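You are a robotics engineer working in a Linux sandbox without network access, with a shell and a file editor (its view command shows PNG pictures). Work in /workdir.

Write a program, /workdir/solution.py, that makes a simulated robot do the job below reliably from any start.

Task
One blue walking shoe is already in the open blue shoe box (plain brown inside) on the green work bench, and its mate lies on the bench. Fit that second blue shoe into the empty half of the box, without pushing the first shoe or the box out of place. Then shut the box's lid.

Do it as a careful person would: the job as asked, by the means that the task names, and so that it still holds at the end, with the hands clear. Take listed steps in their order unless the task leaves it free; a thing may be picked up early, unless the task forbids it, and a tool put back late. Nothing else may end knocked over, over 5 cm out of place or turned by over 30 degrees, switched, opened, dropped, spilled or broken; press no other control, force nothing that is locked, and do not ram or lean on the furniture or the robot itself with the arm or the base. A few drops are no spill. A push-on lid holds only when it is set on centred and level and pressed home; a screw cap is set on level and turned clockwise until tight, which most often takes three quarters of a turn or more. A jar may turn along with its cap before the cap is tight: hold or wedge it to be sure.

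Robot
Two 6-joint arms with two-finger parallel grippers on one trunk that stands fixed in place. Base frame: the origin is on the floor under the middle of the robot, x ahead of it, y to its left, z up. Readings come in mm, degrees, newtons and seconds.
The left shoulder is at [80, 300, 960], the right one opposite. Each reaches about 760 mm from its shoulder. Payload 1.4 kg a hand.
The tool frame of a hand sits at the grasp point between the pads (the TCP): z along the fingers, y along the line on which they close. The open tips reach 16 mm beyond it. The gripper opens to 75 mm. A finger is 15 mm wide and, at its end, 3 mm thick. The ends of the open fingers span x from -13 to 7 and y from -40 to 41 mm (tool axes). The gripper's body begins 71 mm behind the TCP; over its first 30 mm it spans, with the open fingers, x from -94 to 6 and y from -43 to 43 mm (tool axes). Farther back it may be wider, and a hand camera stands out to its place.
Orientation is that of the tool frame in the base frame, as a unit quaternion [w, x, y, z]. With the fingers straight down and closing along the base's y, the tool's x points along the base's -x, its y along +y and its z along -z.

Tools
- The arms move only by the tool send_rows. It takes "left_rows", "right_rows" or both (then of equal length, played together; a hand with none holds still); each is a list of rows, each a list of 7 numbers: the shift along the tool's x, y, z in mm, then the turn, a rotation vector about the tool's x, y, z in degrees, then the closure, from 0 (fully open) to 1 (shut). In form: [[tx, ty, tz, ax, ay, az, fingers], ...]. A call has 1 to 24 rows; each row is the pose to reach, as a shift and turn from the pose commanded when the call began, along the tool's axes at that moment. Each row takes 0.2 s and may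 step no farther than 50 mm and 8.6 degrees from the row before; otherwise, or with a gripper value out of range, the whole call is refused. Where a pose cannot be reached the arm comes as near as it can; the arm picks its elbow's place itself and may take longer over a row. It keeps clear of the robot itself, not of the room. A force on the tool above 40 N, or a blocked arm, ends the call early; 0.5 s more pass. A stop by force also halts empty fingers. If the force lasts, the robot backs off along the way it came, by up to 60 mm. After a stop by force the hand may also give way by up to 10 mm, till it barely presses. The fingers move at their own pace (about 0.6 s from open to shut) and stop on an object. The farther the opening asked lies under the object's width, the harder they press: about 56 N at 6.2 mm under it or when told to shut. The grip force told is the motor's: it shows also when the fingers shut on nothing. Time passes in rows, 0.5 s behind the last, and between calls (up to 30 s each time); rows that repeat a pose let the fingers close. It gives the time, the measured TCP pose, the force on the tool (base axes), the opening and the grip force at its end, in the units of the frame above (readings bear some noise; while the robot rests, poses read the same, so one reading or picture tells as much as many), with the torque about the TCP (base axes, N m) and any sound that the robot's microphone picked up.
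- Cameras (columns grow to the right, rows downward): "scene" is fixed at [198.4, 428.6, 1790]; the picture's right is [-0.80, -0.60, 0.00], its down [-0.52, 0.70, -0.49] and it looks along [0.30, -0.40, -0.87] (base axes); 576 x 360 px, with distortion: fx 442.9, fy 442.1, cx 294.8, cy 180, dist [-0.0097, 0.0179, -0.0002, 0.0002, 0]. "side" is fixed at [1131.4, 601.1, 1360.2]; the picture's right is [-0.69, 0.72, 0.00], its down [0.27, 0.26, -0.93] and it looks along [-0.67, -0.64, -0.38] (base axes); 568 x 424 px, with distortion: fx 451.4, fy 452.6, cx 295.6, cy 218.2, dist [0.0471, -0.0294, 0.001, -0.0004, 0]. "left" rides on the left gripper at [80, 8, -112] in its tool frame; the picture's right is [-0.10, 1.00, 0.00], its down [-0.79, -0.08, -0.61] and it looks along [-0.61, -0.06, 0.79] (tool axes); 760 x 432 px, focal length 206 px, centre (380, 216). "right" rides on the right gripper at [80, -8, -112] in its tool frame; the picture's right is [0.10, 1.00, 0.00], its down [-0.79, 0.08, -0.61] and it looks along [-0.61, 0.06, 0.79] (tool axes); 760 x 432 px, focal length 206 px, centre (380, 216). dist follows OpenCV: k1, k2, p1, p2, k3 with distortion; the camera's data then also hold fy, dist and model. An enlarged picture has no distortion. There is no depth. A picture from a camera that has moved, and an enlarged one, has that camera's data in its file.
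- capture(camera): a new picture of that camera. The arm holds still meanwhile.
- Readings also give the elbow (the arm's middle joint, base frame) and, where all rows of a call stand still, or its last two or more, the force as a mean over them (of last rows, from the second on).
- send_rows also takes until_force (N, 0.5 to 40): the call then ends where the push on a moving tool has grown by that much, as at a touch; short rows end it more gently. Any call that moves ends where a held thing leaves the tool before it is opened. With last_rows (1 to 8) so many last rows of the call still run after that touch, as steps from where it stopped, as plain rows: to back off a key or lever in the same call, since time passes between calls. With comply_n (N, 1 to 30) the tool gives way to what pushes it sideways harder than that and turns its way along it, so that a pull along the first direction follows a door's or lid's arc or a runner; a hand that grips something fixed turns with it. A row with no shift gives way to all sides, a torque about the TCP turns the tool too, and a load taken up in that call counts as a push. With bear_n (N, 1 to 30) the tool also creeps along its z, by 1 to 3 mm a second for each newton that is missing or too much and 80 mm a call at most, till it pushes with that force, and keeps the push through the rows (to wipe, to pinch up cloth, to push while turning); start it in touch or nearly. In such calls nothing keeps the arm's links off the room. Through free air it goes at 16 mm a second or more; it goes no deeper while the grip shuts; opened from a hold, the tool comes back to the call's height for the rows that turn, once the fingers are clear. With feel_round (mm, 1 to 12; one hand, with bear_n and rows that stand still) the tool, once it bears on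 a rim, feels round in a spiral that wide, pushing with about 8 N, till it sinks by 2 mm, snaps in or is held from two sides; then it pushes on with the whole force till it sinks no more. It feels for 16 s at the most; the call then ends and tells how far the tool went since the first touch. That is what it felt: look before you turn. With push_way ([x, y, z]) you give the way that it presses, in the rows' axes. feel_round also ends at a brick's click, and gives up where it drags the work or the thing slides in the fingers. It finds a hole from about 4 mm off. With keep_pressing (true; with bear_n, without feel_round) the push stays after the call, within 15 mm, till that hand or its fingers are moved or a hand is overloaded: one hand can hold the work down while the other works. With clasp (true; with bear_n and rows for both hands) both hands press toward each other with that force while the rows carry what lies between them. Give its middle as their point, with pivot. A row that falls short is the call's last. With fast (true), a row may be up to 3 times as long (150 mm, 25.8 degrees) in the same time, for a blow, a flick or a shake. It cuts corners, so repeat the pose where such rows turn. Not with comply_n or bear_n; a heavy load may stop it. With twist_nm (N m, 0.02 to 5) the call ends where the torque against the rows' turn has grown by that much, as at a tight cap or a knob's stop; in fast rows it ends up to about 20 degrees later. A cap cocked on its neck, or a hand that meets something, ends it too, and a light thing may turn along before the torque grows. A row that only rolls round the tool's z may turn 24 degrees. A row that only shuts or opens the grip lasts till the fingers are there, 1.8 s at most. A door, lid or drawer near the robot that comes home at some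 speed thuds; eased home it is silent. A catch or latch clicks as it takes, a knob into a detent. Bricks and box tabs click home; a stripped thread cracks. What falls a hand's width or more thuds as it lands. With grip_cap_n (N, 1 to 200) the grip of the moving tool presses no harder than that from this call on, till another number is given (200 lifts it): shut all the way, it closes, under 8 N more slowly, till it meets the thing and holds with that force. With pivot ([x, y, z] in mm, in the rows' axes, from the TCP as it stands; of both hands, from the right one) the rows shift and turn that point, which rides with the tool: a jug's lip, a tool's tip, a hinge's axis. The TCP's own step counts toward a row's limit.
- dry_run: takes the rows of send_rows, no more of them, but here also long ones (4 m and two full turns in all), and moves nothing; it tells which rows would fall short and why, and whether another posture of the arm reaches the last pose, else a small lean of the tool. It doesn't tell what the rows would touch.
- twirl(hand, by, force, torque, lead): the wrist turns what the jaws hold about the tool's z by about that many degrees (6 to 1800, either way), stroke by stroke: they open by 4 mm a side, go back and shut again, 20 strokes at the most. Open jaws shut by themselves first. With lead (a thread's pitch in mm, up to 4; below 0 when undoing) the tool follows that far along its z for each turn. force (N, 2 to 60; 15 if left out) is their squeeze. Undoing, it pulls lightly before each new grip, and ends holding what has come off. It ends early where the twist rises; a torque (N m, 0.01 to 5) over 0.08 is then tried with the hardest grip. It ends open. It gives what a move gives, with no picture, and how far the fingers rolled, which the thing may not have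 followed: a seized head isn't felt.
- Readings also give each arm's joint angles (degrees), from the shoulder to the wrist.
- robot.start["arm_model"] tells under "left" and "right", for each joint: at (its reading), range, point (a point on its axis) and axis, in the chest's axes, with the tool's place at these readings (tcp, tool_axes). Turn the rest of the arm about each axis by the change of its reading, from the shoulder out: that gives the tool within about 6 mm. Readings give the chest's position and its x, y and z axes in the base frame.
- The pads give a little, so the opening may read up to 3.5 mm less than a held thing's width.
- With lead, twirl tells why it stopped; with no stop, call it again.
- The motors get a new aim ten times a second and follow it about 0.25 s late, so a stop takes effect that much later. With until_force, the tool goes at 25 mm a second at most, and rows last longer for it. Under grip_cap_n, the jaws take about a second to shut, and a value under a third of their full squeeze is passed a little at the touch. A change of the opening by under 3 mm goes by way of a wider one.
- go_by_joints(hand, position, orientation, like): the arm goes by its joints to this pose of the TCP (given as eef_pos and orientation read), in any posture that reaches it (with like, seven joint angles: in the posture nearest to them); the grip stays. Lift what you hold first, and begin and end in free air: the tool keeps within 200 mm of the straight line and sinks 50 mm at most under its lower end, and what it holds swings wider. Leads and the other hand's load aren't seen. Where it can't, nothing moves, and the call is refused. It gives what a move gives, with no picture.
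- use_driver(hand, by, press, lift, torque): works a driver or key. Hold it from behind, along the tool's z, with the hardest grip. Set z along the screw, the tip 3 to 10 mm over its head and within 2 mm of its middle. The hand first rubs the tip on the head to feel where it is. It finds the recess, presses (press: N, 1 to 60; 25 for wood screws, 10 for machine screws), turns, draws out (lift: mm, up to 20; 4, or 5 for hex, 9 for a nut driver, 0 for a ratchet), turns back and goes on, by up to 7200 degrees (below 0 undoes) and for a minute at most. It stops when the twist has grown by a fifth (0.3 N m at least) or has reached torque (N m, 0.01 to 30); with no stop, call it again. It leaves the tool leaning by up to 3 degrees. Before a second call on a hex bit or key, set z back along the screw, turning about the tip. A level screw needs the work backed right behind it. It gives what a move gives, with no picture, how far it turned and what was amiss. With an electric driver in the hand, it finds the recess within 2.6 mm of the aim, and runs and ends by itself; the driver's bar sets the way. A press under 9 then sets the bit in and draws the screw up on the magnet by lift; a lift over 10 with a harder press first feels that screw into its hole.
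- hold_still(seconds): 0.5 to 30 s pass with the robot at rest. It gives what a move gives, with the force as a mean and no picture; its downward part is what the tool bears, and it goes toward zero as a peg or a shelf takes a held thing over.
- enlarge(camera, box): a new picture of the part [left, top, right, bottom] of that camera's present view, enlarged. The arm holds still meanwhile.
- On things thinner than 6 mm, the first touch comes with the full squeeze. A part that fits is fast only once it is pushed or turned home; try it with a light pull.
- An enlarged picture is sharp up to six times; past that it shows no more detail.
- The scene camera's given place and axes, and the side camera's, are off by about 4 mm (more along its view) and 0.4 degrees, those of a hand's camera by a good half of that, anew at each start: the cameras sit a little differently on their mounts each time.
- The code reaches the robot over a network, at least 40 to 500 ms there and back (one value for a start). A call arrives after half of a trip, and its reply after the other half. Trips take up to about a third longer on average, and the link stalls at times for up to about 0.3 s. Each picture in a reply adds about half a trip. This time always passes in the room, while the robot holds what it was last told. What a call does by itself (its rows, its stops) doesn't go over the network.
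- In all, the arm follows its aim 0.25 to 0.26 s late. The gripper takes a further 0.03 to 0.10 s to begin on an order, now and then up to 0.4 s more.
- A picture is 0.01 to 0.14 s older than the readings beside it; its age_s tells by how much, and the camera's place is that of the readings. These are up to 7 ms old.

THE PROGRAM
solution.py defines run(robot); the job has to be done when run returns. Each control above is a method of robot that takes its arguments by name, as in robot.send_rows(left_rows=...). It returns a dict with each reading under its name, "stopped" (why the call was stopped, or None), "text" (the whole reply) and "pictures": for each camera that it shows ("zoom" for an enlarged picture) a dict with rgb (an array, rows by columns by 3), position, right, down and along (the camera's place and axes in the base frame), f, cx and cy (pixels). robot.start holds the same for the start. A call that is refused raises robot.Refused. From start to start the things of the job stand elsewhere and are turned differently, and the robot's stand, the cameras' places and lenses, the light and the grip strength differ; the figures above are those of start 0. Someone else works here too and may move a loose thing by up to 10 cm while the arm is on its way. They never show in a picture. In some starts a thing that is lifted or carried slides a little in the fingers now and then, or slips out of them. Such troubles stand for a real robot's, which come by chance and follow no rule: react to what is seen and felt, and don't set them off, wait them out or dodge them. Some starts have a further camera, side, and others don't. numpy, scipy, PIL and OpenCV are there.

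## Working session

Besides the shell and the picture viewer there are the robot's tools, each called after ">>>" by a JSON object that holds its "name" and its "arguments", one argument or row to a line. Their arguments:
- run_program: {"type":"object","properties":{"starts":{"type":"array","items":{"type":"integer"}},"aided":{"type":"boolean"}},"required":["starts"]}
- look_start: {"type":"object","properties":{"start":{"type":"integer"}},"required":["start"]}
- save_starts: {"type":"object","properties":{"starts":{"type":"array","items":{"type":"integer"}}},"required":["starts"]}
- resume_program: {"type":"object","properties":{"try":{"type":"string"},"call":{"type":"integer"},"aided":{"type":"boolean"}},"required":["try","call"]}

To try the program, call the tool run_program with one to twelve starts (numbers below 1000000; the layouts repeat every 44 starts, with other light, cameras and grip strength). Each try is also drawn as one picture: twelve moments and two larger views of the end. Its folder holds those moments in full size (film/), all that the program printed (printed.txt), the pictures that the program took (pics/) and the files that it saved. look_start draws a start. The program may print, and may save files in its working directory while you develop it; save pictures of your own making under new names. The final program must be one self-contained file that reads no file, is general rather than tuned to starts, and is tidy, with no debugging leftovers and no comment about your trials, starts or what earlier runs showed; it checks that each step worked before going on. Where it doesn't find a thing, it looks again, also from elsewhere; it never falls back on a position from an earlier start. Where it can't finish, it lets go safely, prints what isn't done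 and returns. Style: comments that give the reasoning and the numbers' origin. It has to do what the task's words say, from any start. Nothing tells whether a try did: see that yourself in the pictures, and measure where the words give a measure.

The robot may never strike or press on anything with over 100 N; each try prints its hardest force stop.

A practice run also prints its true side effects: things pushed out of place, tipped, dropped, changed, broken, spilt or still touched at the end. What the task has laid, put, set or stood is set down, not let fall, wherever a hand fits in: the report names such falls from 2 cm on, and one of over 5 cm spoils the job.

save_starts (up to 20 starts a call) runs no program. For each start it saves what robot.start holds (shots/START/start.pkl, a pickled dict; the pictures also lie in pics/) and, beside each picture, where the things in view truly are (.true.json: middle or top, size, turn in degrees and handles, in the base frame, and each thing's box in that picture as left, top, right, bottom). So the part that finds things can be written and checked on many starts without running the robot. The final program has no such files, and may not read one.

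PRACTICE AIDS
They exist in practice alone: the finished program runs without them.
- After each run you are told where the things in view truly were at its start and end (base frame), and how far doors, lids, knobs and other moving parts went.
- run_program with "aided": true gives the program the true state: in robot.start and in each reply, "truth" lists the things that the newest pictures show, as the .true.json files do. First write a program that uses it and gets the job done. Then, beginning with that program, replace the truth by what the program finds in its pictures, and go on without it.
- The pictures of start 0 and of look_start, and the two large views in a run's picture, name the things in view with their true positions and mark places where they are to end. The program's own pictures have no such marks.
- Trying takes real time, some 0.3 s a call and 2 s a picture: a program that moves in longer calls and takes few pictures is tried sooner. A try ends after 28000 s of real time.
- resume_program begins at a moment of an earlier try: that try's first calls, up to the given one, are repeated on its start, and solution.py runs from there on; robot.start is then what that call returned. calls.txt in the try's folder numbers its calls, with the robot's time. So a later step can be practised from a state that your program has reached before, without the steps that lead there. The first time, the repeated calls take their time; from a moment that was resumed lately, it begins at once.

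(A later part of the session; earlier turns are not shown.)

```bash
cd /workdir/dev; cat src/e_plan.py
```

```text
# ---------------------------------------------------------------------------------------------
# Room to move
# ---------------------------------------------------------------------------------------------

FREE_RADIUS = 740.0     # the bench's front, which the robot is stood up to, is free of tall things
LOW_THINGS = 26.0       # brushes and cloths lie about; only fingers and the shoe go lower than they
ROOMY = 25.0            # clearance on long moves: the arm strays by up to 2 cm from its path
WAY_STEP = 14.0         # ways are checked at steps of this much travel


def block_gaps(points, frame, blocks):
    """How far each point lies outside the nearest of these blocks."""
    local = frame[:3, :3].T @ (points.reshape(-1, 3) - place_of(frame)).T
    gaps = np.full(local.shape[1], np.inf)
    for low, high in np.array(blocks)[..., None]:
        outside = np.maximum(low - local, local - high)
        gaps = np.minimum(gaps, np.sqrt((np.maximum(outside, 0) ** 2).sum(0)) + np.minimum(outside.max(0), 0))
    return gaps.reshape(points.shape[:-1])


class Room:
    """What an arm has to keep clear of."""

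    def __init__(self, blocks, outline, balls=None):
        self.blocks, self.balls = blocks, balls
        # Furniture stands behind the work, so all within the hull of robot and work is free of it.
        ring = apply(about(Z, np.arange(0, 360, 20)), [FREE_RADIUS * X])[:, 0]
        self.fence = ConvexHull(np.concatenate([ring, outline])[:, :2]).equations

    def around(self, balls):
        """A list of how far a set of balls is from touching each thing but the bench."""
        centres = balls[..., :3].reshape(-1, 3)
        gaps = [ROOMY - (centres[:, :2] @ self.fence[:, :2].T + self.fence[:, 2]).max(1)]
        gaps += [block_gaps(centres, frame, blocks) for frame, blocks in self.blocks]
        if self.balls is not None:
            gaps.append((cdist(centres, self.balls[:, :3]) - self.balls[:, 3]).min(1))
        return [(gap.reshape(balls.shape[:-1]) - balls[..., 3]).min(-1) for gap in gaps]

    def around_arm(self, hand, posture, gap):
        balls = arm_balls(hand, posture, gap)
        heights = balls[..., 2] - balls[..., 3] - BENCH_Z
        heights[..., FINGERS:] -= LOW_THINGS
        # Folded up, the hand and its camera come near the arm's own foot and upper arm.
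        foot = moved_balls(shift(np.broadcast_to(arm_base(hand), np.shape(posture)[:-1] + (3,))), FOOT_BALLS)
        near, far = np.concatenate([foot, balls[..., -3:, :]], -2)[..., None, :], balls[..., None, FINGERS:HAND, :]
        folded = (length(near[..., :3] - far[..., :3]) - near[..., 3] - far[..., 3]).min((-1, -2))
        return self.around(balls) + [heights.min(-1), folded]

    def around_shoe(self, shoe):
        balls = moved_balls(shoe, SHOE_BALLS)
        return self.around(balls) + [(balls[..., 0] - balls[..., 3]).min(-1) - TRUNK_FRONT]

    def for_arm(self, hand, posture, gap):
        return np.min(self.around_arm(hand, posture, gap), 0)

    def for_shoe(self, shoe):
        return np.min(self.around_shoe(shoe), 0)


def height_of(shoe):
    """Of the shoe's lowest point over the bench."""
    return apply(shoe, RIGHT_SHOE.points[::2])[..., 2].min(-1) - BENCH_Z


def shortfall(value, wanted, least):
    """A cost: nothing from `wanted` up, 1 at `least`, and out of the question below that."""
    return np.where(value < least, np.inf, (np.maximum(wanted - value, 0) / (wanted - least)) ** 2)


def pose_cost(room, hand, tools, gap, wanted=ROOMY, least=4.0):
    """How hard it is for the arm to stand at these tool poses."""
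    postures = posture_for(hand, tools)
    cost = shortfall(slack_of(postures), 16, 2)
    reached = np.isfinite(cost)
    if reached.any():
        cost[reached] += 2 * shortfall(room.for_arm(hand, postures[reached], gap), wanted, least)
    return cost


def joint_steps(first, last, step):
    return np.linspace(first, last, int(travel(first, last) / step) + 2)


def spaced(way, steps, spacing):
    """Postures at an even spacing along a way, given the length of each of its steps."""
    along = np.r_[0, np.cumsum(steps)]
    marks = np.linspace(0, along[-1], int(along[-1] / spacing) + 2)
    return np.stack([np.interp(marks, along, joint) for joint in way.T], 1)


class WayFinder:
    """Finds a way between two postures.  `gaps` gives, for some postures, a row of clearances for each obstacle."""

    def __init__(self, gaps, first, last, random):
        self.gaps, self.random = gaps, random
        self.ends = np.array([first, last])
        self.at_ends = gaps(self.ends)
        self.low = np.maximum(self.ends.min(0) - 50, LOWEST + 3)
        self.high = np.minimum(self.ends.max(0) + 50, HIGHEST - 3)

    def find(self):
        for margin in (1.4 * ROOMY, 0.9 * ROOMY, 0.5 * ROOMY):
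            way = self.any_way(margin)
            if way is not None:
                return self.eased(self.shortened(way, margin), margin)
        raise Trouble("there is no free way for the arm")

    def blocked(self, postures, margin):
        # An end may lie close to an obstacle; the way then has to draw away from that one.
        near_end = (self.at_ends[:, None] - 1.5 + 0.08 * travel(postures[:, None], self.ends)).min(-1)
        return (self.gaps(postures) < np.minimum(margin, near_end)).any(0)

    def any_way(self, margin):
        """The straight way, or else where trees of ways that grow from both ends meet."""
        def grow(tree, target):
            way = tree[travel(np.array([way[-1] for way in tree]), target).argmin()]
            steps = joint_steps(way[-1], target, WAY_STEP)
            free = np.argmax(np.r_[self.blocked(steps, margin), True])
            tree.append(np.concatenate([way, steps[1:free if free == len(steps) else free * 3 // 4]]))
            return tree[-1][-1]

        trees = [[self.ends[:1]], [self.ends[1:]]]
        if np.allclose(grow(trees[0], self.ends[1]), self.ends[1]):
            return trees[0][-1]
        for count in range(700):
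            one, other = trees[count % 2], trees[1 - count % 2]
            target = self.random.uniform(self.low, self.high)
            # Every other target lies close to the tree, so that it finds its way out of a tight corner.
            if count % 4 > 1:
                target = one[self.random.integers(len(one))][-1] + self.random.normal(0, 60, 6) / MM_PER_DEGREE
            reached = grow(one, target.clip(self.low, self.high))
            if np.allclose(grow(other, reached), reached):
                return np.concatenate([trees[0][-1], trees[1][-1][::-1]])
        return None

    def shortened(self, way, margin):
        """Straightens pieces of a way at random, in some of the joints at a time."""
        for _ in range(250):
            start, end = np.sort(self.random.integers(-3, len(way) + 3, 2).clip(0, len(way) - 1))
            piece = way[start:end + 1]
            straight = np.where(self.random.random(6) < 0.6, np.linspace(piece[0], piece[-1], len(piece)), piece)
            if not np.allclose(straight, piece) and not self.blocked(straight, margin).any():
                piece[:] = straight
        return way

    def eased(self, way, margin):
        """Lets a way settle like a rubber band that all obstacles within twice the roomy distance repel."""
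        probes = np.concatenate([np.zeros((1, 6)), np.diag(1 / MM_PER_DEGREE)])
        best = np.inf, way
        for _ in range(40):
            way = spaced(way, travel(way[:-1], way[1:]), WAY_STEP)
            strain = 1 + ((np.maximum(2 * ROOMY - self.gaps(way[:, None] + probes), 0) / 15) ** 3).sum(0)
            cost = strain[:, 0].mean() * travel(way[:-1], way[1:]).sum()
            if cost < best[0] and not self.blocked(way, margin).any():
                best = cost, way.copy()
            # The smoothing below pulls a bend in by a quarter of the step squared over its radius.
            push = WAY_STEP ** 2 / 4 * np.log(strain[1:-1, :1] / strain[1:-1, 1:]) / MM_PER_DEGREE
            way[1:-1] = (way[1:-1] + push).clip(np.minimum(self.low, way[1:-1]), np.maximum(self.high, way[1:-1]))
            way[1:-1] = (way[:-2] + 2 * way[1:-1] + way[2:]) / 4
        return best[1]


# ---------------------------------------------------------------------------------------------
# Ways to hold the shoe and to bring it into the box
# ---------------------------------------------------------------------------------------------

PINCH_GAP = 42.0        # open so far, the inner finger goes down the middle of the 46 mm opening
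RELEASE_GAP = 24.0      # frees the wall by 8 mm a side, and keeps the outer finger off the box
PINCH_HEIGHT = 46.0     # 20 mm under the collar's edge, so that the shoe may slide and still be held
WALL_OUT = 29.0         # there the wall stands so far from the shoe's middle
ABOVE_PINCH = 60.0      # from here the fingertips clear the collar by 12 mm
WALL_LEAN = 7.0         # the collar's wall leans in by this much where the pads meet it


def wall_pinch(wall, facing, slope, x, lean):
    """The tool, in the shoe's frame, with the collar's left (1) or right (-1) wall between its pads.

    The hand's camera is toward the heel (facing 0) or the toe (180), and the hand slopes that way.
    It leans over the opening by `lean`; leaning far, it moves out to keep off the other wall.
    """
    on_wall = shift([x, WALL_OUT * wall - 1, PINCH_HEIGHT]) @ about(X, lean * wall)
    return on_wall @ shift(max(lean - 19, 0) / 2 * wall * Y) @ about(Z, facing) @ about(Y, 180 - slope)


# Wall, facing, slope and x.  The slopes end where the inner finger meets the collar's heel or tongue.
HOLD_KINDS = np.concatenate([grid((1, -1), (0,), (-15, 0, 15, 25, 35, 45, 52), (-52, -72)),
                             grid((1, -1), (180,), (-15, 0, 15, 25, 35, 43), (-58, -38))])
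# The shoe rocks into line as the pads close, so each hold can be taken with several leans.  A hand that
# leans more than the wall reaches farther; one that leans outward can take a shoe that lies on its side.
LEANS, LEAN_DRAWBACKS = (WALL_LEAN, 22, 35, -25), np.array([0, 0.6, 4, 4])
PINCHES = np.array([[wall_pinch(*kind, lean) for lean in LEANS] for kind in HOLD_KINDS])
HOLDS = inverse(PINCHES[:, 0])      # the shoe in the tool's frame


def above(shoe, pinch):
    """Where the tool waits before it comes down over the collar, in the plane of its pads."""
    across = pinch[..., :3, 1]
    upward = Z - across * across[..., 2:]
    return shoe @ shift(ABOVE_PINCH * upward / upward[..., 2:]) @ pinch


def outward_axis(hand, tool):
    """Turned about this level axis through its TCP, the tool reaches farther: the wrist nears the shoulder."""
    axis = np.cross(place_of(tool) - arm_base(hand), Z)
    return axis / length(axis)[..., None]


def pinch_cost(room, hand, shoe, pinches, give=0.0):
    """How hard it is to take the shoe up, or to set it down, at these poses with these pinches.

    Over the collar, where the arm reaches less far, the tool is turned outward by `give`.
    """
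    waiting = above(shoe, pinches)
    waiting = turned_in_place(waiting, give * outward_axis(hand, waiting))
    return np.maximum(pose_cost(room, hand, shoe @ pinches, PINCH_GAP), pose_cost(room, hand, waiting, PINCH_GAP))


# Ways down into the box: the shoe's roll, then its place along the box and its lean at the bottom,
# and the same over the rim.  Higher up the arm reaches less far, so it may have to lean more there.
DESCENTS = np.array([row for row in grid((0, 9, 18), (-10, 0, 10), (0, 5), (-24, -12, 0, 12, 24), (0, 8, 16, 26))
                     if row[4] >= row[2]])
DESCENT_DRAWBACK = (np.abs(DESCENTS) / [22, 100, 25, 250, 60]).sum(1)       # landing level matters most
DESCENT_STEPS = 9
OVER_RIM = 24.0         # more than the arm sags under the shoe


def descent(room, hand, hold, goal):
    """The cost and the tool poses of the best way down to `goal`, for a shoe at `hold` in the tool."""
    floor = goal[2, 3] - BENCH_Z
    top = BOX_H + OVER_RIM if floor > 0 else ABOVE_PINCH
    level = goal @ inverse(hold)
    outward = outward_axis(hand, level)
    sideways = goal[:3, 0] * np.sign(goal[:3, 0] @ outward)
    roll, low_place, low_lean, high_place, high_lean = DESCENTS.T[:, :, None, None]
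    part = np.linspace(1, 0, DESCENT_STEPS)[:, None]
    tools = shift((low_place + part * (high_place - low_place)) * goal[:3, 0]) @ level
    tools = turned_in_place(tools, roll * sideways + (low_lean + part * (high_lean - low_lean)) * outward)
    postures = posture_for(hand, tools[:, -1])
    usable = slack_of(postures) > 0
    if not usable.any():
        return np.inf, None
    tools = tools[usable]
    tools = shift((floor + part * (top - floor) - height_of(tools @ hold)[..., None]) * Z) @ tools
    postures = posture_for(hand, tools)
    cost = DESCENT_DRAWBACK[usable] + 1.5 * shortfall(slack_of(postures).min(1), 14, 0)
    # Clearances are slow to reckon, so only the best ways so far are checked, for the shoe and then the arm.
    best = np.argsort(cost)[:90]
    if not np.isfinite(cost[best[0]]):
        return np.inf, None
    cost[best] += 3 * shortfall(room.for_shoe(tools[best] @ hold).min(1), 11, 0)
    best = best[np.argsort(cost[best])[:20]]
    cost[best] += 3 * shortfall(room.for_arm(hand, postures[best], RELEASE_GAP).min(1), 18, 0)
    index = best[np.argmin(cost[best])]
    return cost[index], tools[index]


def best_descent(room, hand, hold, goals):
    return min((descent(room, hand, hold, goal) for goal in goals), key=lambda found: found[0])


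Route = namedtuple("Route", "cost hand pinch hold stop")    # `stop` is a pose on the bench, or None for the box
EXTRA_STEP = 1.5        # the cost of setting the shoe down once more, or of raising the lid first


def best_route(room, shoe, goals, spots):
    """The first leg of the cheapest way into the box, with up to two stops at `spots` on the bench."""
    def costs(poses, leans, give=0.0):
        """By pose, by hand and hold, and by lean."""
        by_hand = [pinch_cost(room, hand, poses[:, None, None], PINCHES[:, :leans], give) for hand in SIDE]
        return np.concatenate(by_hand, 1) + LEAN_DRAWBACKS[:leans] + give / 3

    by_lean = np.minimum(*(costs(shoe[None], len(LEANS), give)[0] for give in (0.0, 10.0)))
    take = by_lean.min(1)
    if not np.isfinite(take).any():
        return Route(np.inf, None, None, None, None)
    onward = finish = np.array([best_descent(room, hand, hold, goals)[0] for hand in SIDE for hold in HOLDS])
    if (take + finish).min() > take.min() + EXTRA_STEP + finish.min() and len(spots):
        there = np.concatenate([costs(part, 2) for part in np.array_split(spots, len(spots) // 50 + 1)])
        set_down = there[..., 0] + EXTRA_STEP + length(place_of(spots) - place_of(shoe))[:, None] / 750
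        for _ in range(2):      # each pass allows one more stop
            by_stop = set_down + (there.min(2) + onward).min(1, keepdims=True)
            onward = np.minimum(finish, by_stop.min(0))
    best = np.argmin(take + onward)
    hand, kind = divmod(best, len(HOLDS))
    stop = spots[by_stop[:, best].argmin()] if onward[best] < finish[best] else None
    return Route(take[best] + onward[best], list(SIDE)[hand], PINCHES[kind, by_lean[best].argmin()], HOLDS[kind], stop)


# ---------------------------------------------------------------------------------------------
# Ways to swing the lid.  The box is so light that a hand holding the lid would drag it about, so
# the shut fingers only push on the lid's outer face, where it is free to slide and to give way.
# ---------------------------------------------------------------------------------------------

# Where the fingertip goes, as x and the distance from the hinge: some 25 mm inside the lid's edges.
PUSH_POINTS = np.concatenate([grid((-131, 131), (75, 100, 130, 160, 187)), grid((-70, 0, 70), (187,))])
# The hand's bearing against the line from its shoulder, its angle from straight up, and its roll.
PUSH_KIND_STEPS = (15, 12, 30)
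PUSH_KINDS = grid(range(-5, 6), range(5, 16), range(-4, 5)) * PUSH_KIND_STEPS
PUSH_TURNS = about(Z, PUSH_KINDS[:, 0]) @ about(Y, PUSH_KINDS[:, 1]) @ about(Z, PUSH_KINDS[:, 2])
FINGERTIP = np.array([-3.0, 0.0, 13.0])
STAND_OFF = 35.0        # the fingers begin and end so far from the lid
PUSH_STEP = 8.0         # degrees of the lid from one planned pose to the next
SOLID_LID = [((-BOX_X, -LID_DEPTH, -FLAP_DEPTH), (BOX_X, 0, 2))]    # too thick to pass between a finger's balls


def laid_on_lid(room, hand, tools, lid, height):
    """Moves tools, with their tips in the lid's plane, out till the fingers lie on it, and `height` more.

    Gives them with their costs.  Fingers that point away from the face meet the lid at its edge; if they
    do so steeply, it slides off them.
    """
    balls = moved_balls(inverse(lid) @ tools, hand_balls(hand, 0.0))
    x, y, z, radius = np.moveaxis(balls[:, :FINGERS], -1, 0)
    over_lid = (np.abs(x) < BOX_X + radius / 2) & (y > -LID_DEPTH - radius / 2)
    lift = np.where(over_lid, radius + 2 - z, 0).max(1)
    body = balls[:, FINGERS:]
    body_gap = (block_gaps(body[..., :3] + lift[:, None, None] * Z, np.eye(4), SOLID_LID) - body[..., 3]).min(1)
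    tools = shift(np.outer(lift + height, lid[:3, 2])) @ tools
    return tools, (pose_cost(room, hand, tools, 0.0, least=8.0) + shortfall(-lift, -10, -32)
                   + shortfall(body_gap, 18, 4))


def lid_push(room, hand, box, first, last):
    """The cost and the tool poses of the best push from one angle of the lid to another."""
    lids = lid_frame(box, np.linspace(first, last, int(abs(first - last) / PUSH_STEP) + 2))
    lids = np.concatenate([lids[:1], lids, lids[-1:]])
    heights = np.r_[STAND_OFF, np.zeros(len(lids) - 2), STAND_OFF]
    # From one pose to the next the hand may turn to a neighbouring kind.
    apart = length((PUSH_KINDS[:, None] - PUSH_KINDS) / PUSH_KIND_STEPS)
    turning = np.where(apart < 1.5, 0.4 * apart ** 2, np.inf)
    best = np.inf, None
    for x, radius in PUSH_POINTS:
        total, steps = np.zeros(len(PUSH_TURNS)), []
        for lid, height in zip(lids, heights):
            tip = place_of(lid @ shift([x, -radius, height]))
            bearing = np.degrees(np.arctan2(*(tip - arm_base(hand))[1::-1]))
            tools = shift(tip) @ about(Z, bearing) @ PUSH_TURNS @ shift(-FINGERTIP)
            steps.append((tools, (total + turning).argmin(1)))
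            total = (total + turning).min(1)
            alive = np.isfinite(total)
            if not alive.any():
                break
            tools[alive], costs = laid_on_lid(room, hand, tools[alive], lid, height)
            total[alive] += costs
        # Near the hinge a push takes more force, and an error of place makes more of an angle.
        cost, kind, way = total.min() / len(lids) + (50 / radius) ** 2, total.argmin(), []
        if cost < best[0]:
            for tools, came_from in steps[::-1]:
                way.insert(0, tools[kind])
                kind = came_from[kind]
            best = cost, np.array(way)
    return best
```

```bash
cd /workdir/dev; cat src/a_geometry.py src/b_shapes.py src/c_arm.py; cat spy.py; cat ed.py
```

```text
"""Put the second blue shoe into the empty half of the shoe box and shut the lid.

Shapes of the box and the shoes are fitted to the camera pictures.  The same fit tells how far the
cameras and hands are from where they are read.  The shoe is pinched by the wall of its collar, which
leaves room for the fingers inside the box.  The arms are short, so a planner chooses hand and pinch;
where no single pinch serves, it has the shoe set down on the bench and taken anew.  A fingertip then
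swings the lid over.  Each step ends with a look, and is done again if it has not worked.

Units: mm and degrees.
"""
import contextlib
import itertools
from collections import namedtuple

import cv2
import numpy as np
from scipy import ndimage
from scipy.interpolate import CubicSpline
from scipy.spatial import ConvexHull
from scipy.spatial.distance import cdist
from scipy.spatial.transform import Rotation


class Trouble(Exception):
    """A step of the job could not be done."""


# ---------------------------------------------------------------------------------------------
# Poses: 4 x 4 matrices.  All helpers take stacks of them as well.
# ---------------------------------------------------------------------------------------------

X, Y, Z = np.eye(3)
inverse = np.linalg.inv


def length(vectors):
    return np.linalg.norm(vectors, axis=-1)


def shift(vector):
    vector = np.asarray(vector, float)
    pose = np.tile(np.eye(4), vector.shape[:-1] + (1, 1))
    pose[..., :3, 3] = vector
    return pose


def turn(vector):
    """The pose that turns by a rotation vector."""
    vector = np.asarray(vector, float)
    pose = shift(np.zeros_like(vector))
    matrices = Rotation.from_rotvec(vector.reshape(-1, 3), degrees=True).as_matrix()
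    pose[..., :3, :3] = matrices.reshape(vector.shape + (3,))
    return pose


def about(axis, angle):
    return turn(np.multiply.outer(angle, axis))


def turn_of(pose):
    return Rotation.from_matrix(pose[..., :3, :3]).as_rotvec(degrees=True)


def place_of(pose):
    return pose[..., :3, 3]


def tilt_of(pose):
    return np.degrees(np.arccos(np.clip(pose[..., 2, 2], -1, 1)))


def heading_of(pose):
    return np.degrees(np.arctan2(pose[..., 1, 0], pose[..., 0, 0]))


def apply(pose, points):
    return np.asarray(points, float) @ np.swapaxes(pose[..., :3, :3], -1, -2) + pose[..., None, :3, 3]


def turned_in_place(pose, vector):
    """The pose turned about its own origin by a rotation vector in the base's axes."""
    return shift(place_of(pose)) @ turn(vector) @ shift(-place_of(pose)) @ pose


def between(first, last, count):
    """So many poses on the straight way from one pose to another, both included."""
    part = np.linspace(0, 1, count)
    swing = np.multiply.outer(part, turn_of(inverse(first) @ last))
    return shift(np.multiply.outer(part, place_of(last) - place_of(first))) @ first @ turn(swing)


def grid(*axes):
    return np.array(list(itertools.product(*axes)), float)


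# ---------------------------------------------------------------------------------------------
# The things.  Their sizes were measured in enlarged pictures.
# ---------------------------------------------------------------------------------------------

BENCH_Z = 780.0

# Box frame: origin under its middle, x along it, the hinge on the +y side.
BOX_X, BOX_Y, BOX_H = 156.0, 111.0, 106.0       # half length, half width, height
CARD_THICKNESS = 4.0
BAND = (8.0, 38.0)                              # heights of the cream band round the blue walls
HINGE_H = 112.0                                 # of the shut lid's upper face
LID_DEPTH = 212.0                               # from the hinge to the fold of its tuck-in flap
FLAP_INSET, FLAP_DEPTH = 6.5, 28.0              # the flap is narrower than the lid by the inset a side
LID_BAND = (148.0, 192.0)                       # the lid's cream band, from the hinge
LID_OPEN = 150.0                                # where the hinge ends
LID_UPRIGHT = 100.0                             # the fold's friction holds the lid from 70 to 110
LID_TIPPED = 52.0                               # well past that, so its own weight takes it home
LID_SHUT = 3.5                                  # half the angle at which it would stand on its flap

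# Shoe frame: origin under its middle, toe to +x.  Rings from the sole up to the collar's inner
# edge, each as x, half width and z at nine stations from the toe to the heel.
SHOE_RINGS = np.array([
    [[125, 113, 79, 36, -9, -53, -91, -116, -125],
     [0, 27, 42, 42.5, 35, 33.5, 34, 23, 0], [6.5, 4, 1.5, 1.5, 2, 1.5, 1, 1, 1]],
    [[125, 113, 79, 36, -9, -54, -91, -117, -125],
     [0, 27, 42, 43, 35, 33, 33.5, 22.5, 0], [16.5, 14, 11.5, 11.5, 12, 11.5, 11, 10.5, 10.5]],
    [[122, 110, 78, 36, -8, -53, -90, -114, -122],
     [0, 24.5, 39, 39.5, 32, 30.5, 31, 21, 0], [22, 20, 17.5, 17.5, 18, 17.5, 17, 16.5, 16]],
    [[103, 91, 63, 23, -19, -59, -92, -115, -122],
     [0, 20, 33.5, 37, 31.5, 30.5, 30.5, 19, 0], [45, 44.5, 42.5, 39.5, 36, 34, 35, 36, 36.5]],
    [[54, 46, 26, -2, -35, -66, -94, -114, -121],
     [0, 12, 23, 29, 30.5, 31, 28, 17.5, 0], [58.5, 56.5, 54.5, 54.5, 52, 51, 54, 57, 57.5]],
    [[-1, -5, -16, -31, -50, -72, -94, -112, -119],
     [0, 9.5, 17.5, 23, 26, 25.5, 21.5, 12.5, 0], [78, 77.5, 73.5, 69.5, 66.5, 67, 71, 76, 78]],
    [[-5, -9, -18, -33, -50, -71, -92, -108, -114],
     [0, 8.5, 15, 20, 22.5, 22, 18, 10, 0], [76, 74.5, 70.5, 66, 63.5, 64, 68.5, 74, 76.5]],
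]).transpose(0, 2, 1)
SHOE_BEND = [0.7, 1.9, 4.3, 2.7, -2.6]          # the middle line's y: a polynomial in x / 125 ...
SHOE_LEAN = 0.036                               # ... plus so much of z
SHOE_MIDDLE = np.array([0.0, 0.0, 35.0])
RING_POINTS = 32

# A shoe in the box's frame: in the middle of either half, with its toe to either end.
IN_BOX = np.array([shift([0, half * (BOX_Y - CARD_THICKNESS) / 2, CARD_THICKNESS]) @ about(Z, heading)
                   for half in (1, -1) for heading in (0, 180)])

UNKNOWN, BLUE, WHITE, DARK, CARD = range(5)     # what a face looks like


def on_bench(x, y, heading):
    return shift(np.stack(np.broadcast_arrays(x, y, BENCH_Z), -1)) @ about(Z, heading)


def stood_up(pose):
    return on_bench(*place_of(pose)[:2], heading_of(pose))


def lid_frame(box, angle):
    """Origin in the hinge's middle; the lid lies along -y, and z points out of its blue face."""
    return box @ shift([0, BOX_Y, HINGE_H]) @ about(-X, angle)


class Mesh:
    """Triangles with a look for either side, and their edges with the faces that meet there."""

    def __init__(self, points, quads, fronts, backs):
        self.points = np.asarray(points, float)
        self.faces = np.asarray(quads)[:, [[0, 1, 2], [0, 2, 3]]].reshape(-1, 3)
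        self.front, self.back = np.repeat(fronts, 2), np.repeat(backs, 2)
        beside = {}
        for index, face in enumerate(self.faces):
            for edge in itertools.combinations(sorted(face), 2):
                beside.setdefault(edge, []).append(index)
        self.edges = np.array(list(beside))
        self.beside = np.array([(faces[0], faces[-1]) for faces in beside.values()])

    @classmethod
    def of_panels(cls, panels):
        corners, fronts, backs = zip(*panels)
        points, index = np.unique(np.reshape(corners, (-1, 3)), axis=0, return_inverse=True)
        return cls(points, index.reshape(-1, 4), fronts, backs)


def shoe_surface():
    """The right shoe as rings of points, from the bottom up."""
    closed = np.concatenate([SHOE_RINGS, (SHOE_RINGS * [1, -1, 1])[:, -2::-1]], axis=1)
    stations = np.linspace(0, 1, closed.shape[1])
    rings = CubicSpline(stations, closed, axis=1, bc_type="periodic")(np.arange(RING_POINTS) / RING_POINTS)
    upper = CubicSpline(np.arange(4), rings[2:6])(np.linspace(0, 3, 8))
    rings = np.concatenate([rings[:2], upper, rings[6:]])
    rings[..., 1] += np.polyval(SHOE_BEND, rings[..., 0] / 125) + SHOE_LEAN * rings[..., 2]
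    return rings


def shoe_mesh(rings):
    """White up to the third ring, blue above it and dark inside."""
    n = RING_POINTS
    sole = [(i, n - 1 - i, n - 2 - i, i + 1) for i in range(n // 2 - 1)]
    sides = [(j + i, j + (i + 1) % n, j + n + (i + 1) % n, j + n + i)
             for j in range(0, n * (len(rings) - 1), n) for i in range(n)]
    fronts = [WHITE] * (len(sole) + 2 * n) + [BLUE] * (len(sides) - 2 * n)
    return Mesh(rings.reshape(-1, 3), sole + sides, fronts, [DARK] * len(fronts))


def box_mesh():
    corners = [(-BOX_X, -BOX_Y), (BOX_X, -BOX_Y), (BOX_X, BOX_Y), (-BOX_X, BOX_Y)]
    heights = (0, *BAND, BOX_H)
    panels = [([(*corner, 0) for corner in corners[::-1]], BLUE, CARD)]
    for a, b in zip(corners, corners[1:] + corners[:1]):
        for low, high, look in zip(heights, heights[1:], (BLUE, WHITE, BLUE)):
            panels.append(([(*a, low), (*b, low), (*b, high), (*a, high)], look, CARD))
    return Mesh.of_panels(panels)


def lid_mesh():
    x, y = BOX_X - FLAP_INSET, -LID_DEPTH
    panels = [([(-x, y, -FLAP_DEPTH), (x, y, -FLAP_DEPTH), (x, y, 0), (-x, y, 0)], CARD, CARD)]
    depths = (0, *LID_BAND, LID_DEPTH)
    for near, far, look in zip(depths, depths[1:], (BLUE, WHITE, BLUE)):
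        panels.append(([(-BOX_X, -far, 0), (BOX_X, -far, 0), (BOX_X, -near, 0), (-BOX_X, -near, 0)], look, CARD))
    return Mesh.of_panels(panels)


SHOE_SURFACE = shoe_surface()
RIGHT_SHOE = shoe_mesh(SHOE_SURFACE)
LEFT_SHOE = shoe_mesh(SHOE_SURFACE[:, ::-1] * [1, -1, 1])
BOX, LID = box_mesh(), lid_mesh()

# For clearances, things at rest are blocks (low corner, high corner) and moving ones are balls.
WALL_BLOCKS = [((-BOX_X, -BOX_Y, 0), (BOX_X, CARD_THICKNESS - BOX_Y, BOX_H)),
               ((-BOX_X, BOX_Y - CARD_THICKNESS, 0), (BOX_X, BOX_Y, BOX_H)),
               ((-BOX_X, -BOX_Y, 0), (CARD_THICKNESS - BOX_X, BOX_Y, BOX_H)),
               ((BOX_X - CARD_THICKNESS, -BOX_Y, 0), (BOX_X, BOX_Y, BOX_H))]
LID_BLOCKS = [((-BOX_X, -LID_DEPTH, -2), (BOX_X, 0, 2)),
              ((-BOX_X, -LID_DEPTH, -FLAP_DEPTH), (BOX_X, FLAP_INSET - LID_DEPTH, 0))]
SHOE_BLOCKS = [((-125, -35, 0), (5, 33, 78)), ((0, -44, 0), (125, 44, 40)), ((0, -30, 0), (80, 30, 66))]
SHOE_BALLS = np.concatenate([
    np.c_[SHOE_SURFACE[1, :, :2] * [0.93, 0.8], np.full((RING_POINTS, 2), 9.0)],
    [(-95, 0, 48, 30), (-60, 0, 36, 33), (-15, 0, 42, 35), (25, 0, 35, 35), (60, 0, 29, 29), (95, 3, 25, 24)]])


# ---------------------------------------------------------------------------------------------
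# The arms.  Lengths and ranges are those of robot.start["arm_model"].  A posture is six angles,
# counted alike for both arms: swing, shoulder, elbow, wrist pitch, wrist yaw and roll.
# ---------------------------------------------------------------------------------------------

SIDE = {"left": 1, "right": -1}
OTHER = {"left": "right", "right": "left"}
SHOULDER_OUT, UPPER_ARM, FOREARM, WRIST = 20.0, 264.0, 252.2, 74.0
ELBOW_STRAIGHT = 13.76      # the forearm is cranked, so the elbow reads this when the arm is straight
WRIST_TO_TCP = np.array([44.0, 0.0, 166.3])
# The elbow stops 14 degrees short of straight, where small steps would need large swings.
LOWEST = np.array([-120, -70, ELBOW_STRAIGHT + 14, -88, -88, -118])
HIGHEST = np.array([120, 118, 175, 88, 88, 118])
# Roughly how far the hand travels for a degree of each joint.
MM_PER_DEGREE = np.array([8.0, 8.0, 6.5, 4.5, 3.5, 2.5])
FULL_GAP = 75.0

# Balls (x, y, z, radius) that cover the hand, in the tool frame, after the gripper's given sizes and its
# outline in pictures.  A finger is a wedge that widens toward -x; its y counts outward from its pad.
FINGER_BALLS = np.array([(x, y, z, radius) for z, y, radius, xs in (
    (13, 1.5, 3.5, (-8, 1)), (2, 3, 5, (-13, -1)), (-12, 5, 6.5, (-24, -12, -1)),
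    (-27, 8, 9, (-37, -20, -4)), (-45, 12, 12, (-52, -30, -6)), (-60, 13, 13, (-80, -56, -32, -6))) for x in xs])
BODY_BALLS = np.array([(x, y, -68, 13) for x in (-81, -56, -32, -6) for y in (-30, 30)]
                      + [(-84, 0, -88, 18), (-8, 0, -68, 15)]
                      + [(-44, 0, z, 31) for z in (-95, -120, -145, -175)]
                      + [(x, 0, -120, 8) for x in range(-4, 70, 14)])       # the camera's stalk
FINGERS = 2 * len(FINGER_BALLS)         # an arm's balls begin with so many for the fingers,
HAND = FINGERS + len(BODY_BALLS) + 1    # and with so many for the whole hand and its camera
FOOT_BALLS = np.array([(0, 0, -60, 42), (15, 0, 0, 48)])        # about arm_base
TRUNK_FRONT = 170.0
TRUNK_BLOCKS = [((-100, -430, 0), (TRUNK_FRONT, 430, 875)), ((-65, -30, 0), (0, 30, 2000))]     # beam and mast


def arm_base(hand):
    return np.array([60.0, 300.0 * SIDE[hand], 960.0])


def arm_frames(hand, posture):
    """Poses of the shoulder, the elbow, the wrist's pitch and yaw joints, and the tool."""
    swing, lift, bend, pitch, yaw, roll = np.moveaxis(np.asarray(posture, float), -1, 0)
    shoulder = shift(arm_base(hand)) @ about(Z, swing) @ shift(SHOULDER_OUT * X) @ about(Y, lift)
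    elbow = shoulder @ shift(UPPER_ARM * Z) @ about(Y, bend - ELBOW_STRAIGHT)
    wrist = elbow @ shift(FOREARM * Z) @ about(Y, pitch + ELBOW_STRAIGHT)
    palm = wrist @ shift(WRIST * Z)
    return shoulder, elbow, wrist, palm, palm @ about(-X, yaw) @ about(Z, roll) @ shift(WRIST_TO_TCP)


def tool_of(hand, posture):
    return arm_frames(hand, posture)[-1]


def posture_for(hand, tool):
    """The elbow-up posture for a tool pose.  Out of reach, the elbow comes out straight."""
    axes = tool[..., :3, :3]
    x, y, z = np.moveaxis(place_of(tool) - axes @ WRIST_TO_TCP - arm_base(hand), -1, 0)
    swing = np.arctan2(y, x)
    axes = about(-Z, np.degrees(swing))[..., :3, :3] @ axes
    yaw = np.arcsin(np.clip(axes[..., 1, 2], -1, 1))
    roll = np.arctan2(axes[..., 1, 0], axes[..., 1, 1])
    slope = np.arctan2(axes[..., 0, 2], axes[..., 2, 2]) % (2 * np.pi)
    out, up = np.hypot(x, y) - SHOULDER_OUT - WRIST * np.sin(slope), z - WRIST * np.cos(slope)
    cosine = (out ** 2 + up ** 2 - UPPER_ARM ** 2 - FOREARM ** 2) / (2 * UPPER_ARM * FOREARM)
    bend = np.arccos(np.clip(cosine, -1, 1))
    lift = np.arctan2(out, up) - np.arctan2(FOREARM * np.sin(bend), UPPER_ARM + FOREARM * np.cos(bend))
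    bend = bend + np.radians(ELBOW_STRAIGHT)
    return np.degrees(np.stack([swing, lift, bend, slope - lift - bend, yaw, roll], -1))


def slack_of(posture):
    """Degrees left to the nearest limit.  Near straight, the elbow's gain little reach, so count less."""
    return np.minimum((posture - LOWEST) * [1, 1, 0.45, 1, 1, 1], HIGHEST - posture).min(-1)


def travel(first, last):
    return length((last - first) * MM_PER_DEGREE)


def moved_balls(pose, balls):
    centres = apply(pose, balls[:, :3])
    return np.concatenate([centres, np.broadcast_to(balls[:, 3:], centres.shape[:-1] + (1,))], -1)


def hand_balls(hand, gap):
    finger = FINGER_BALLS + [0, gap / 2, 0, 0]
    fingers = np.stack([finger, finger * [1, -1, 1, 1]], 1).reshape(-1, 4)
    return np.concatenate([fingers, BODY_BALLS, [(90, 8 * SIDE[hand], -119, 17)]])


def arm_balls(hand, posture, gap):
    """Balls that cover a whole arm, in the base frame."""
    shoulder, elbow, _, palm, tool = arm_frames(hand, posture)
    upper_arm = np.array([(0, 0, 110, 34), (0, 0, 180, 34), (0, 0, UPPER_ARM, 50)])
    forearm = np.array([(-45, 0, 45, 42), (-35, 0, 105, 30), (-23, 0, 155, 30), (-11, 0, 205, 32),
                        (0, 0, FOREARM, 44)])
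    yaw_motor = np.array([(-60.0, 0, -4, 41)])
    return np.concatenate([moved_balls(tool, hand_balls(hand, gap)), moved_balls(palm, yaw_motor),
                           moved_balls(elbow, forearm), moved_balls(shoulder, upper_arm)], -2)




# ---- dev only ----
import pickle, time, copy
np.set_printoptions(suppress=True, precision=1, linewidth=200)
DBG=open('dbg.txt','w')
_print=print
def say(*a): _print(*a,file=DBG,flush=True)
def print(*a): _print(*a);say('%3d'%len(CALLS),*a)
LOG=[];CALLS=[];TRUTH={}
class Spy:
    def __init__(s,r):
        s.r=r;s.start=r.start;s.Refused=r.Refused;s.t(r.start)
        if NOSIDE: s.start=dict(r.start);s.start['pictures']={k:v for k,v in r.start['pictures'].items() if k!='side'}
    def t(s,o):
        if o.get('truth'): TRUTH.setdefault('all',[]).append(o['truth'])
    def __getattr__(s,n):
        def f(**k):
            o=getattr(s.r,n)(**k);s.t(o)
            CALLS.append((n,k,{a:b for a,b in o.items() if a not in('pictures',)}))
            if 'heard' in o['text']: say('#',len(CALLS),[l for l in o['text'].split('\n') if 'heard' in l])
            return o
        return f
_vi=View.__init__
def vi(s,camera,picture,cast,carrier):
    if MODE=='blind' and camera not in SIDE:
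        _vi(s,camera,picture,cast,carrier);t=min((t for t in TRUTH['all'][0] if t['name']=='walking shoe'),key=lambda t:t['centre'][2])
        P=apply(about(Z,np.arange(0,360,20)),[[165,0,-40],[165,0,40]]).reshape(-1,3)+t['centre'];picture=dict(picture)
        picture['rgb']=cv2.fillConvexPoly(np.array(picture['rgb'],order='C'),cv2.convexHull(s.project(P).astype(np.int32)),(70,45,30))
    _vi(s,camera,picture,cast,carrier);p=dict(picture);p['rgb']=cv2.imencode('.png',np.ascontiguousarray(p['rgb']))[1];s.raw=(camera,p,cast,carrier)
View.__init__=vi
def truths():
    box=None;sh={};lid=None
    for th in TRUTH.get('all',[])[-6:]:
        for t in th:
            if t['name']=='blue shoe box' and 'centre' in t: box=t
            if t['name'].endswith('box lid'): lid=t['now']
        s=[t for t in th if t['name']=='walking shoe']
        if len(s)>=len(sh): sh=s
    return box,lid,sh
def report(w,tag,found=None):
    box,lid,sh=truths();o='%3d %s'%(len(CALLS),tag)
    if box and 'box' in w.own:
        B=on_bench(*box['centre'][:2],box['yaw']);E=inverse(B)@w.pose('box');o+=' box%s lid%+.0f'%(np.r_[(w.pose('box')-B)[:2,3],heading_of(E)],w.lid_angle-(lid or 0))
        if 'shoe' in w.own and sh:
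            S=inverse(w.pose('box'))@w.pose('shoe');c=apply(S,[[0,0,39]])[0]
            t=min(sh,key=lambda t:length(apply(inverse(B),[t['centre']])[0]-c));tc=apply(inverse(B),[t['centre']])[0]
            o+=' shoe%s'%np.r_[c-tc,(heading_of(S)-t['yaw']+box['yaw']+180)%360-180,tilt_of(S)-t['tilt']]
    if found: o+=' '+' '.join('%s.%s=%.2f/%d'%(c[:2],n[:2],p.mean(),len(p)) for (c,n),p in found.items() if n in('box','shoe') and len(p)>9)
    say(o)
_fit=World.fit
def fit(w,views):
    st=copy.deepcopy({k:getattr(w,k) for k in('own','read','postures','gaps','carrier')});f=_fit(w,views)
    if not(LOG and LOG[-1]['ids']==[id(v) for v in views] and LOG[-1]['call']==len(CALLS)):
        LOG.append(dict(call=len(CALLS),ids=[id(v) for v in views],state=st,views=[v.raw for v in views],truth=truths()))
    LOG[-1]['after']=dict(w.own)
    return f
World.fit=fit
_look=Job.look
def look(s,*a,**k):
    f=_look(s,*a,**k);report(s.world,'look',f);return f
Job.look=look
_send=Arms.send
def send(s,hand,aims):
    try:_send(s,hand,aims)
    finally: CALLS[-1][2].update(aim=s.aims[hand],hand=hand,q=s.world.postures[hand],held=s.world.carrier.get('shoe'),shoe=s.world.own.get('shoe'))
Arms.send=send
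def kind_of(p):
    k,l=np.argwhere(np.abs(PINCHES-p).max((2,3))<1e-6)[0];return str(HOLD_KINDS[k].astype(int).tolist()+[LEANS[l]]).replace(' ','')
if DROP:
    _pib=Job.put_in_box
    def pib(s):
        if getattr(s,'dropped',0): return _pib(s)
        s.dropped=1;h=s.holder;rng=np.random.default_rng(int(abs(s.world.read['scene'][0,3])*10));room=s.room(h);side=rng.random()<.35
        for _ in range(20000):
            if side:
                g=shift([*rng.uniform(-100,100,2),0])@s.taken_from@about(Z,rng.uniform(-50,50))@about(X,rng.choice([-1,1])*75);g=shift((50-height_of(g))*Z)@g
            else:
                g=s.world.pose('box')@shift([rng.uniform(-110,110),rng.uniform(-130,10),0])@about(Z,rng.uniform(-35,35)+180*rng.integers(2))@about(X,rng.uniform(-20,20));g=shift((140-height_of(g))*Z)@g
            q=posture_for(h,g@inverse(s.hold()))
            if slack_of(q)>5 and room.for_arm(h,q,7)>25 and room.for_shoe(g)>25 and read_map(s.world.inside,place_of(g)[None])[0]>110: break
        else: q=posture_for(h,s.way_down(s.goals())[0])
        if MODE=='dropin': q=posture_for(h,s.way_down(s.goals())[0])
        s.go(h,q);s.arms.rest();s.arms.grip(h,30);s.arms.grip(h,0);raise Trouble('DEV DROP')
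    Job.put_in_box=pib
_br=best_route
def best_route(*a):
    r=_br(*a);say('route %.1f'%r.cost,r.hand,r.hand and kind_of(r.pinch),None if r.stop is None else (r.stop[:2,3],round(heading_of(r.stop))),len(a[3]));return r
_run=run
def run(robot):
    t=time.process_time()
    try:_run(Spy(robot))
    finally:
        pickle.dump((LOG,CALLS),open('log.pkl','wb'));say('cpu %.0f calls %d'%(time.process_time()-t,len(CALLS)))
def sub(f,a,b):
    import glob
    f=glob.glob('/workdir/dev/src/'+f+'_*.py')[0] if len(f)==1 else f
    s=open(f).read();assert s.count(a)==1,(f,a,s.count(a));open(f,'w').write(s.replace(a,b))
```

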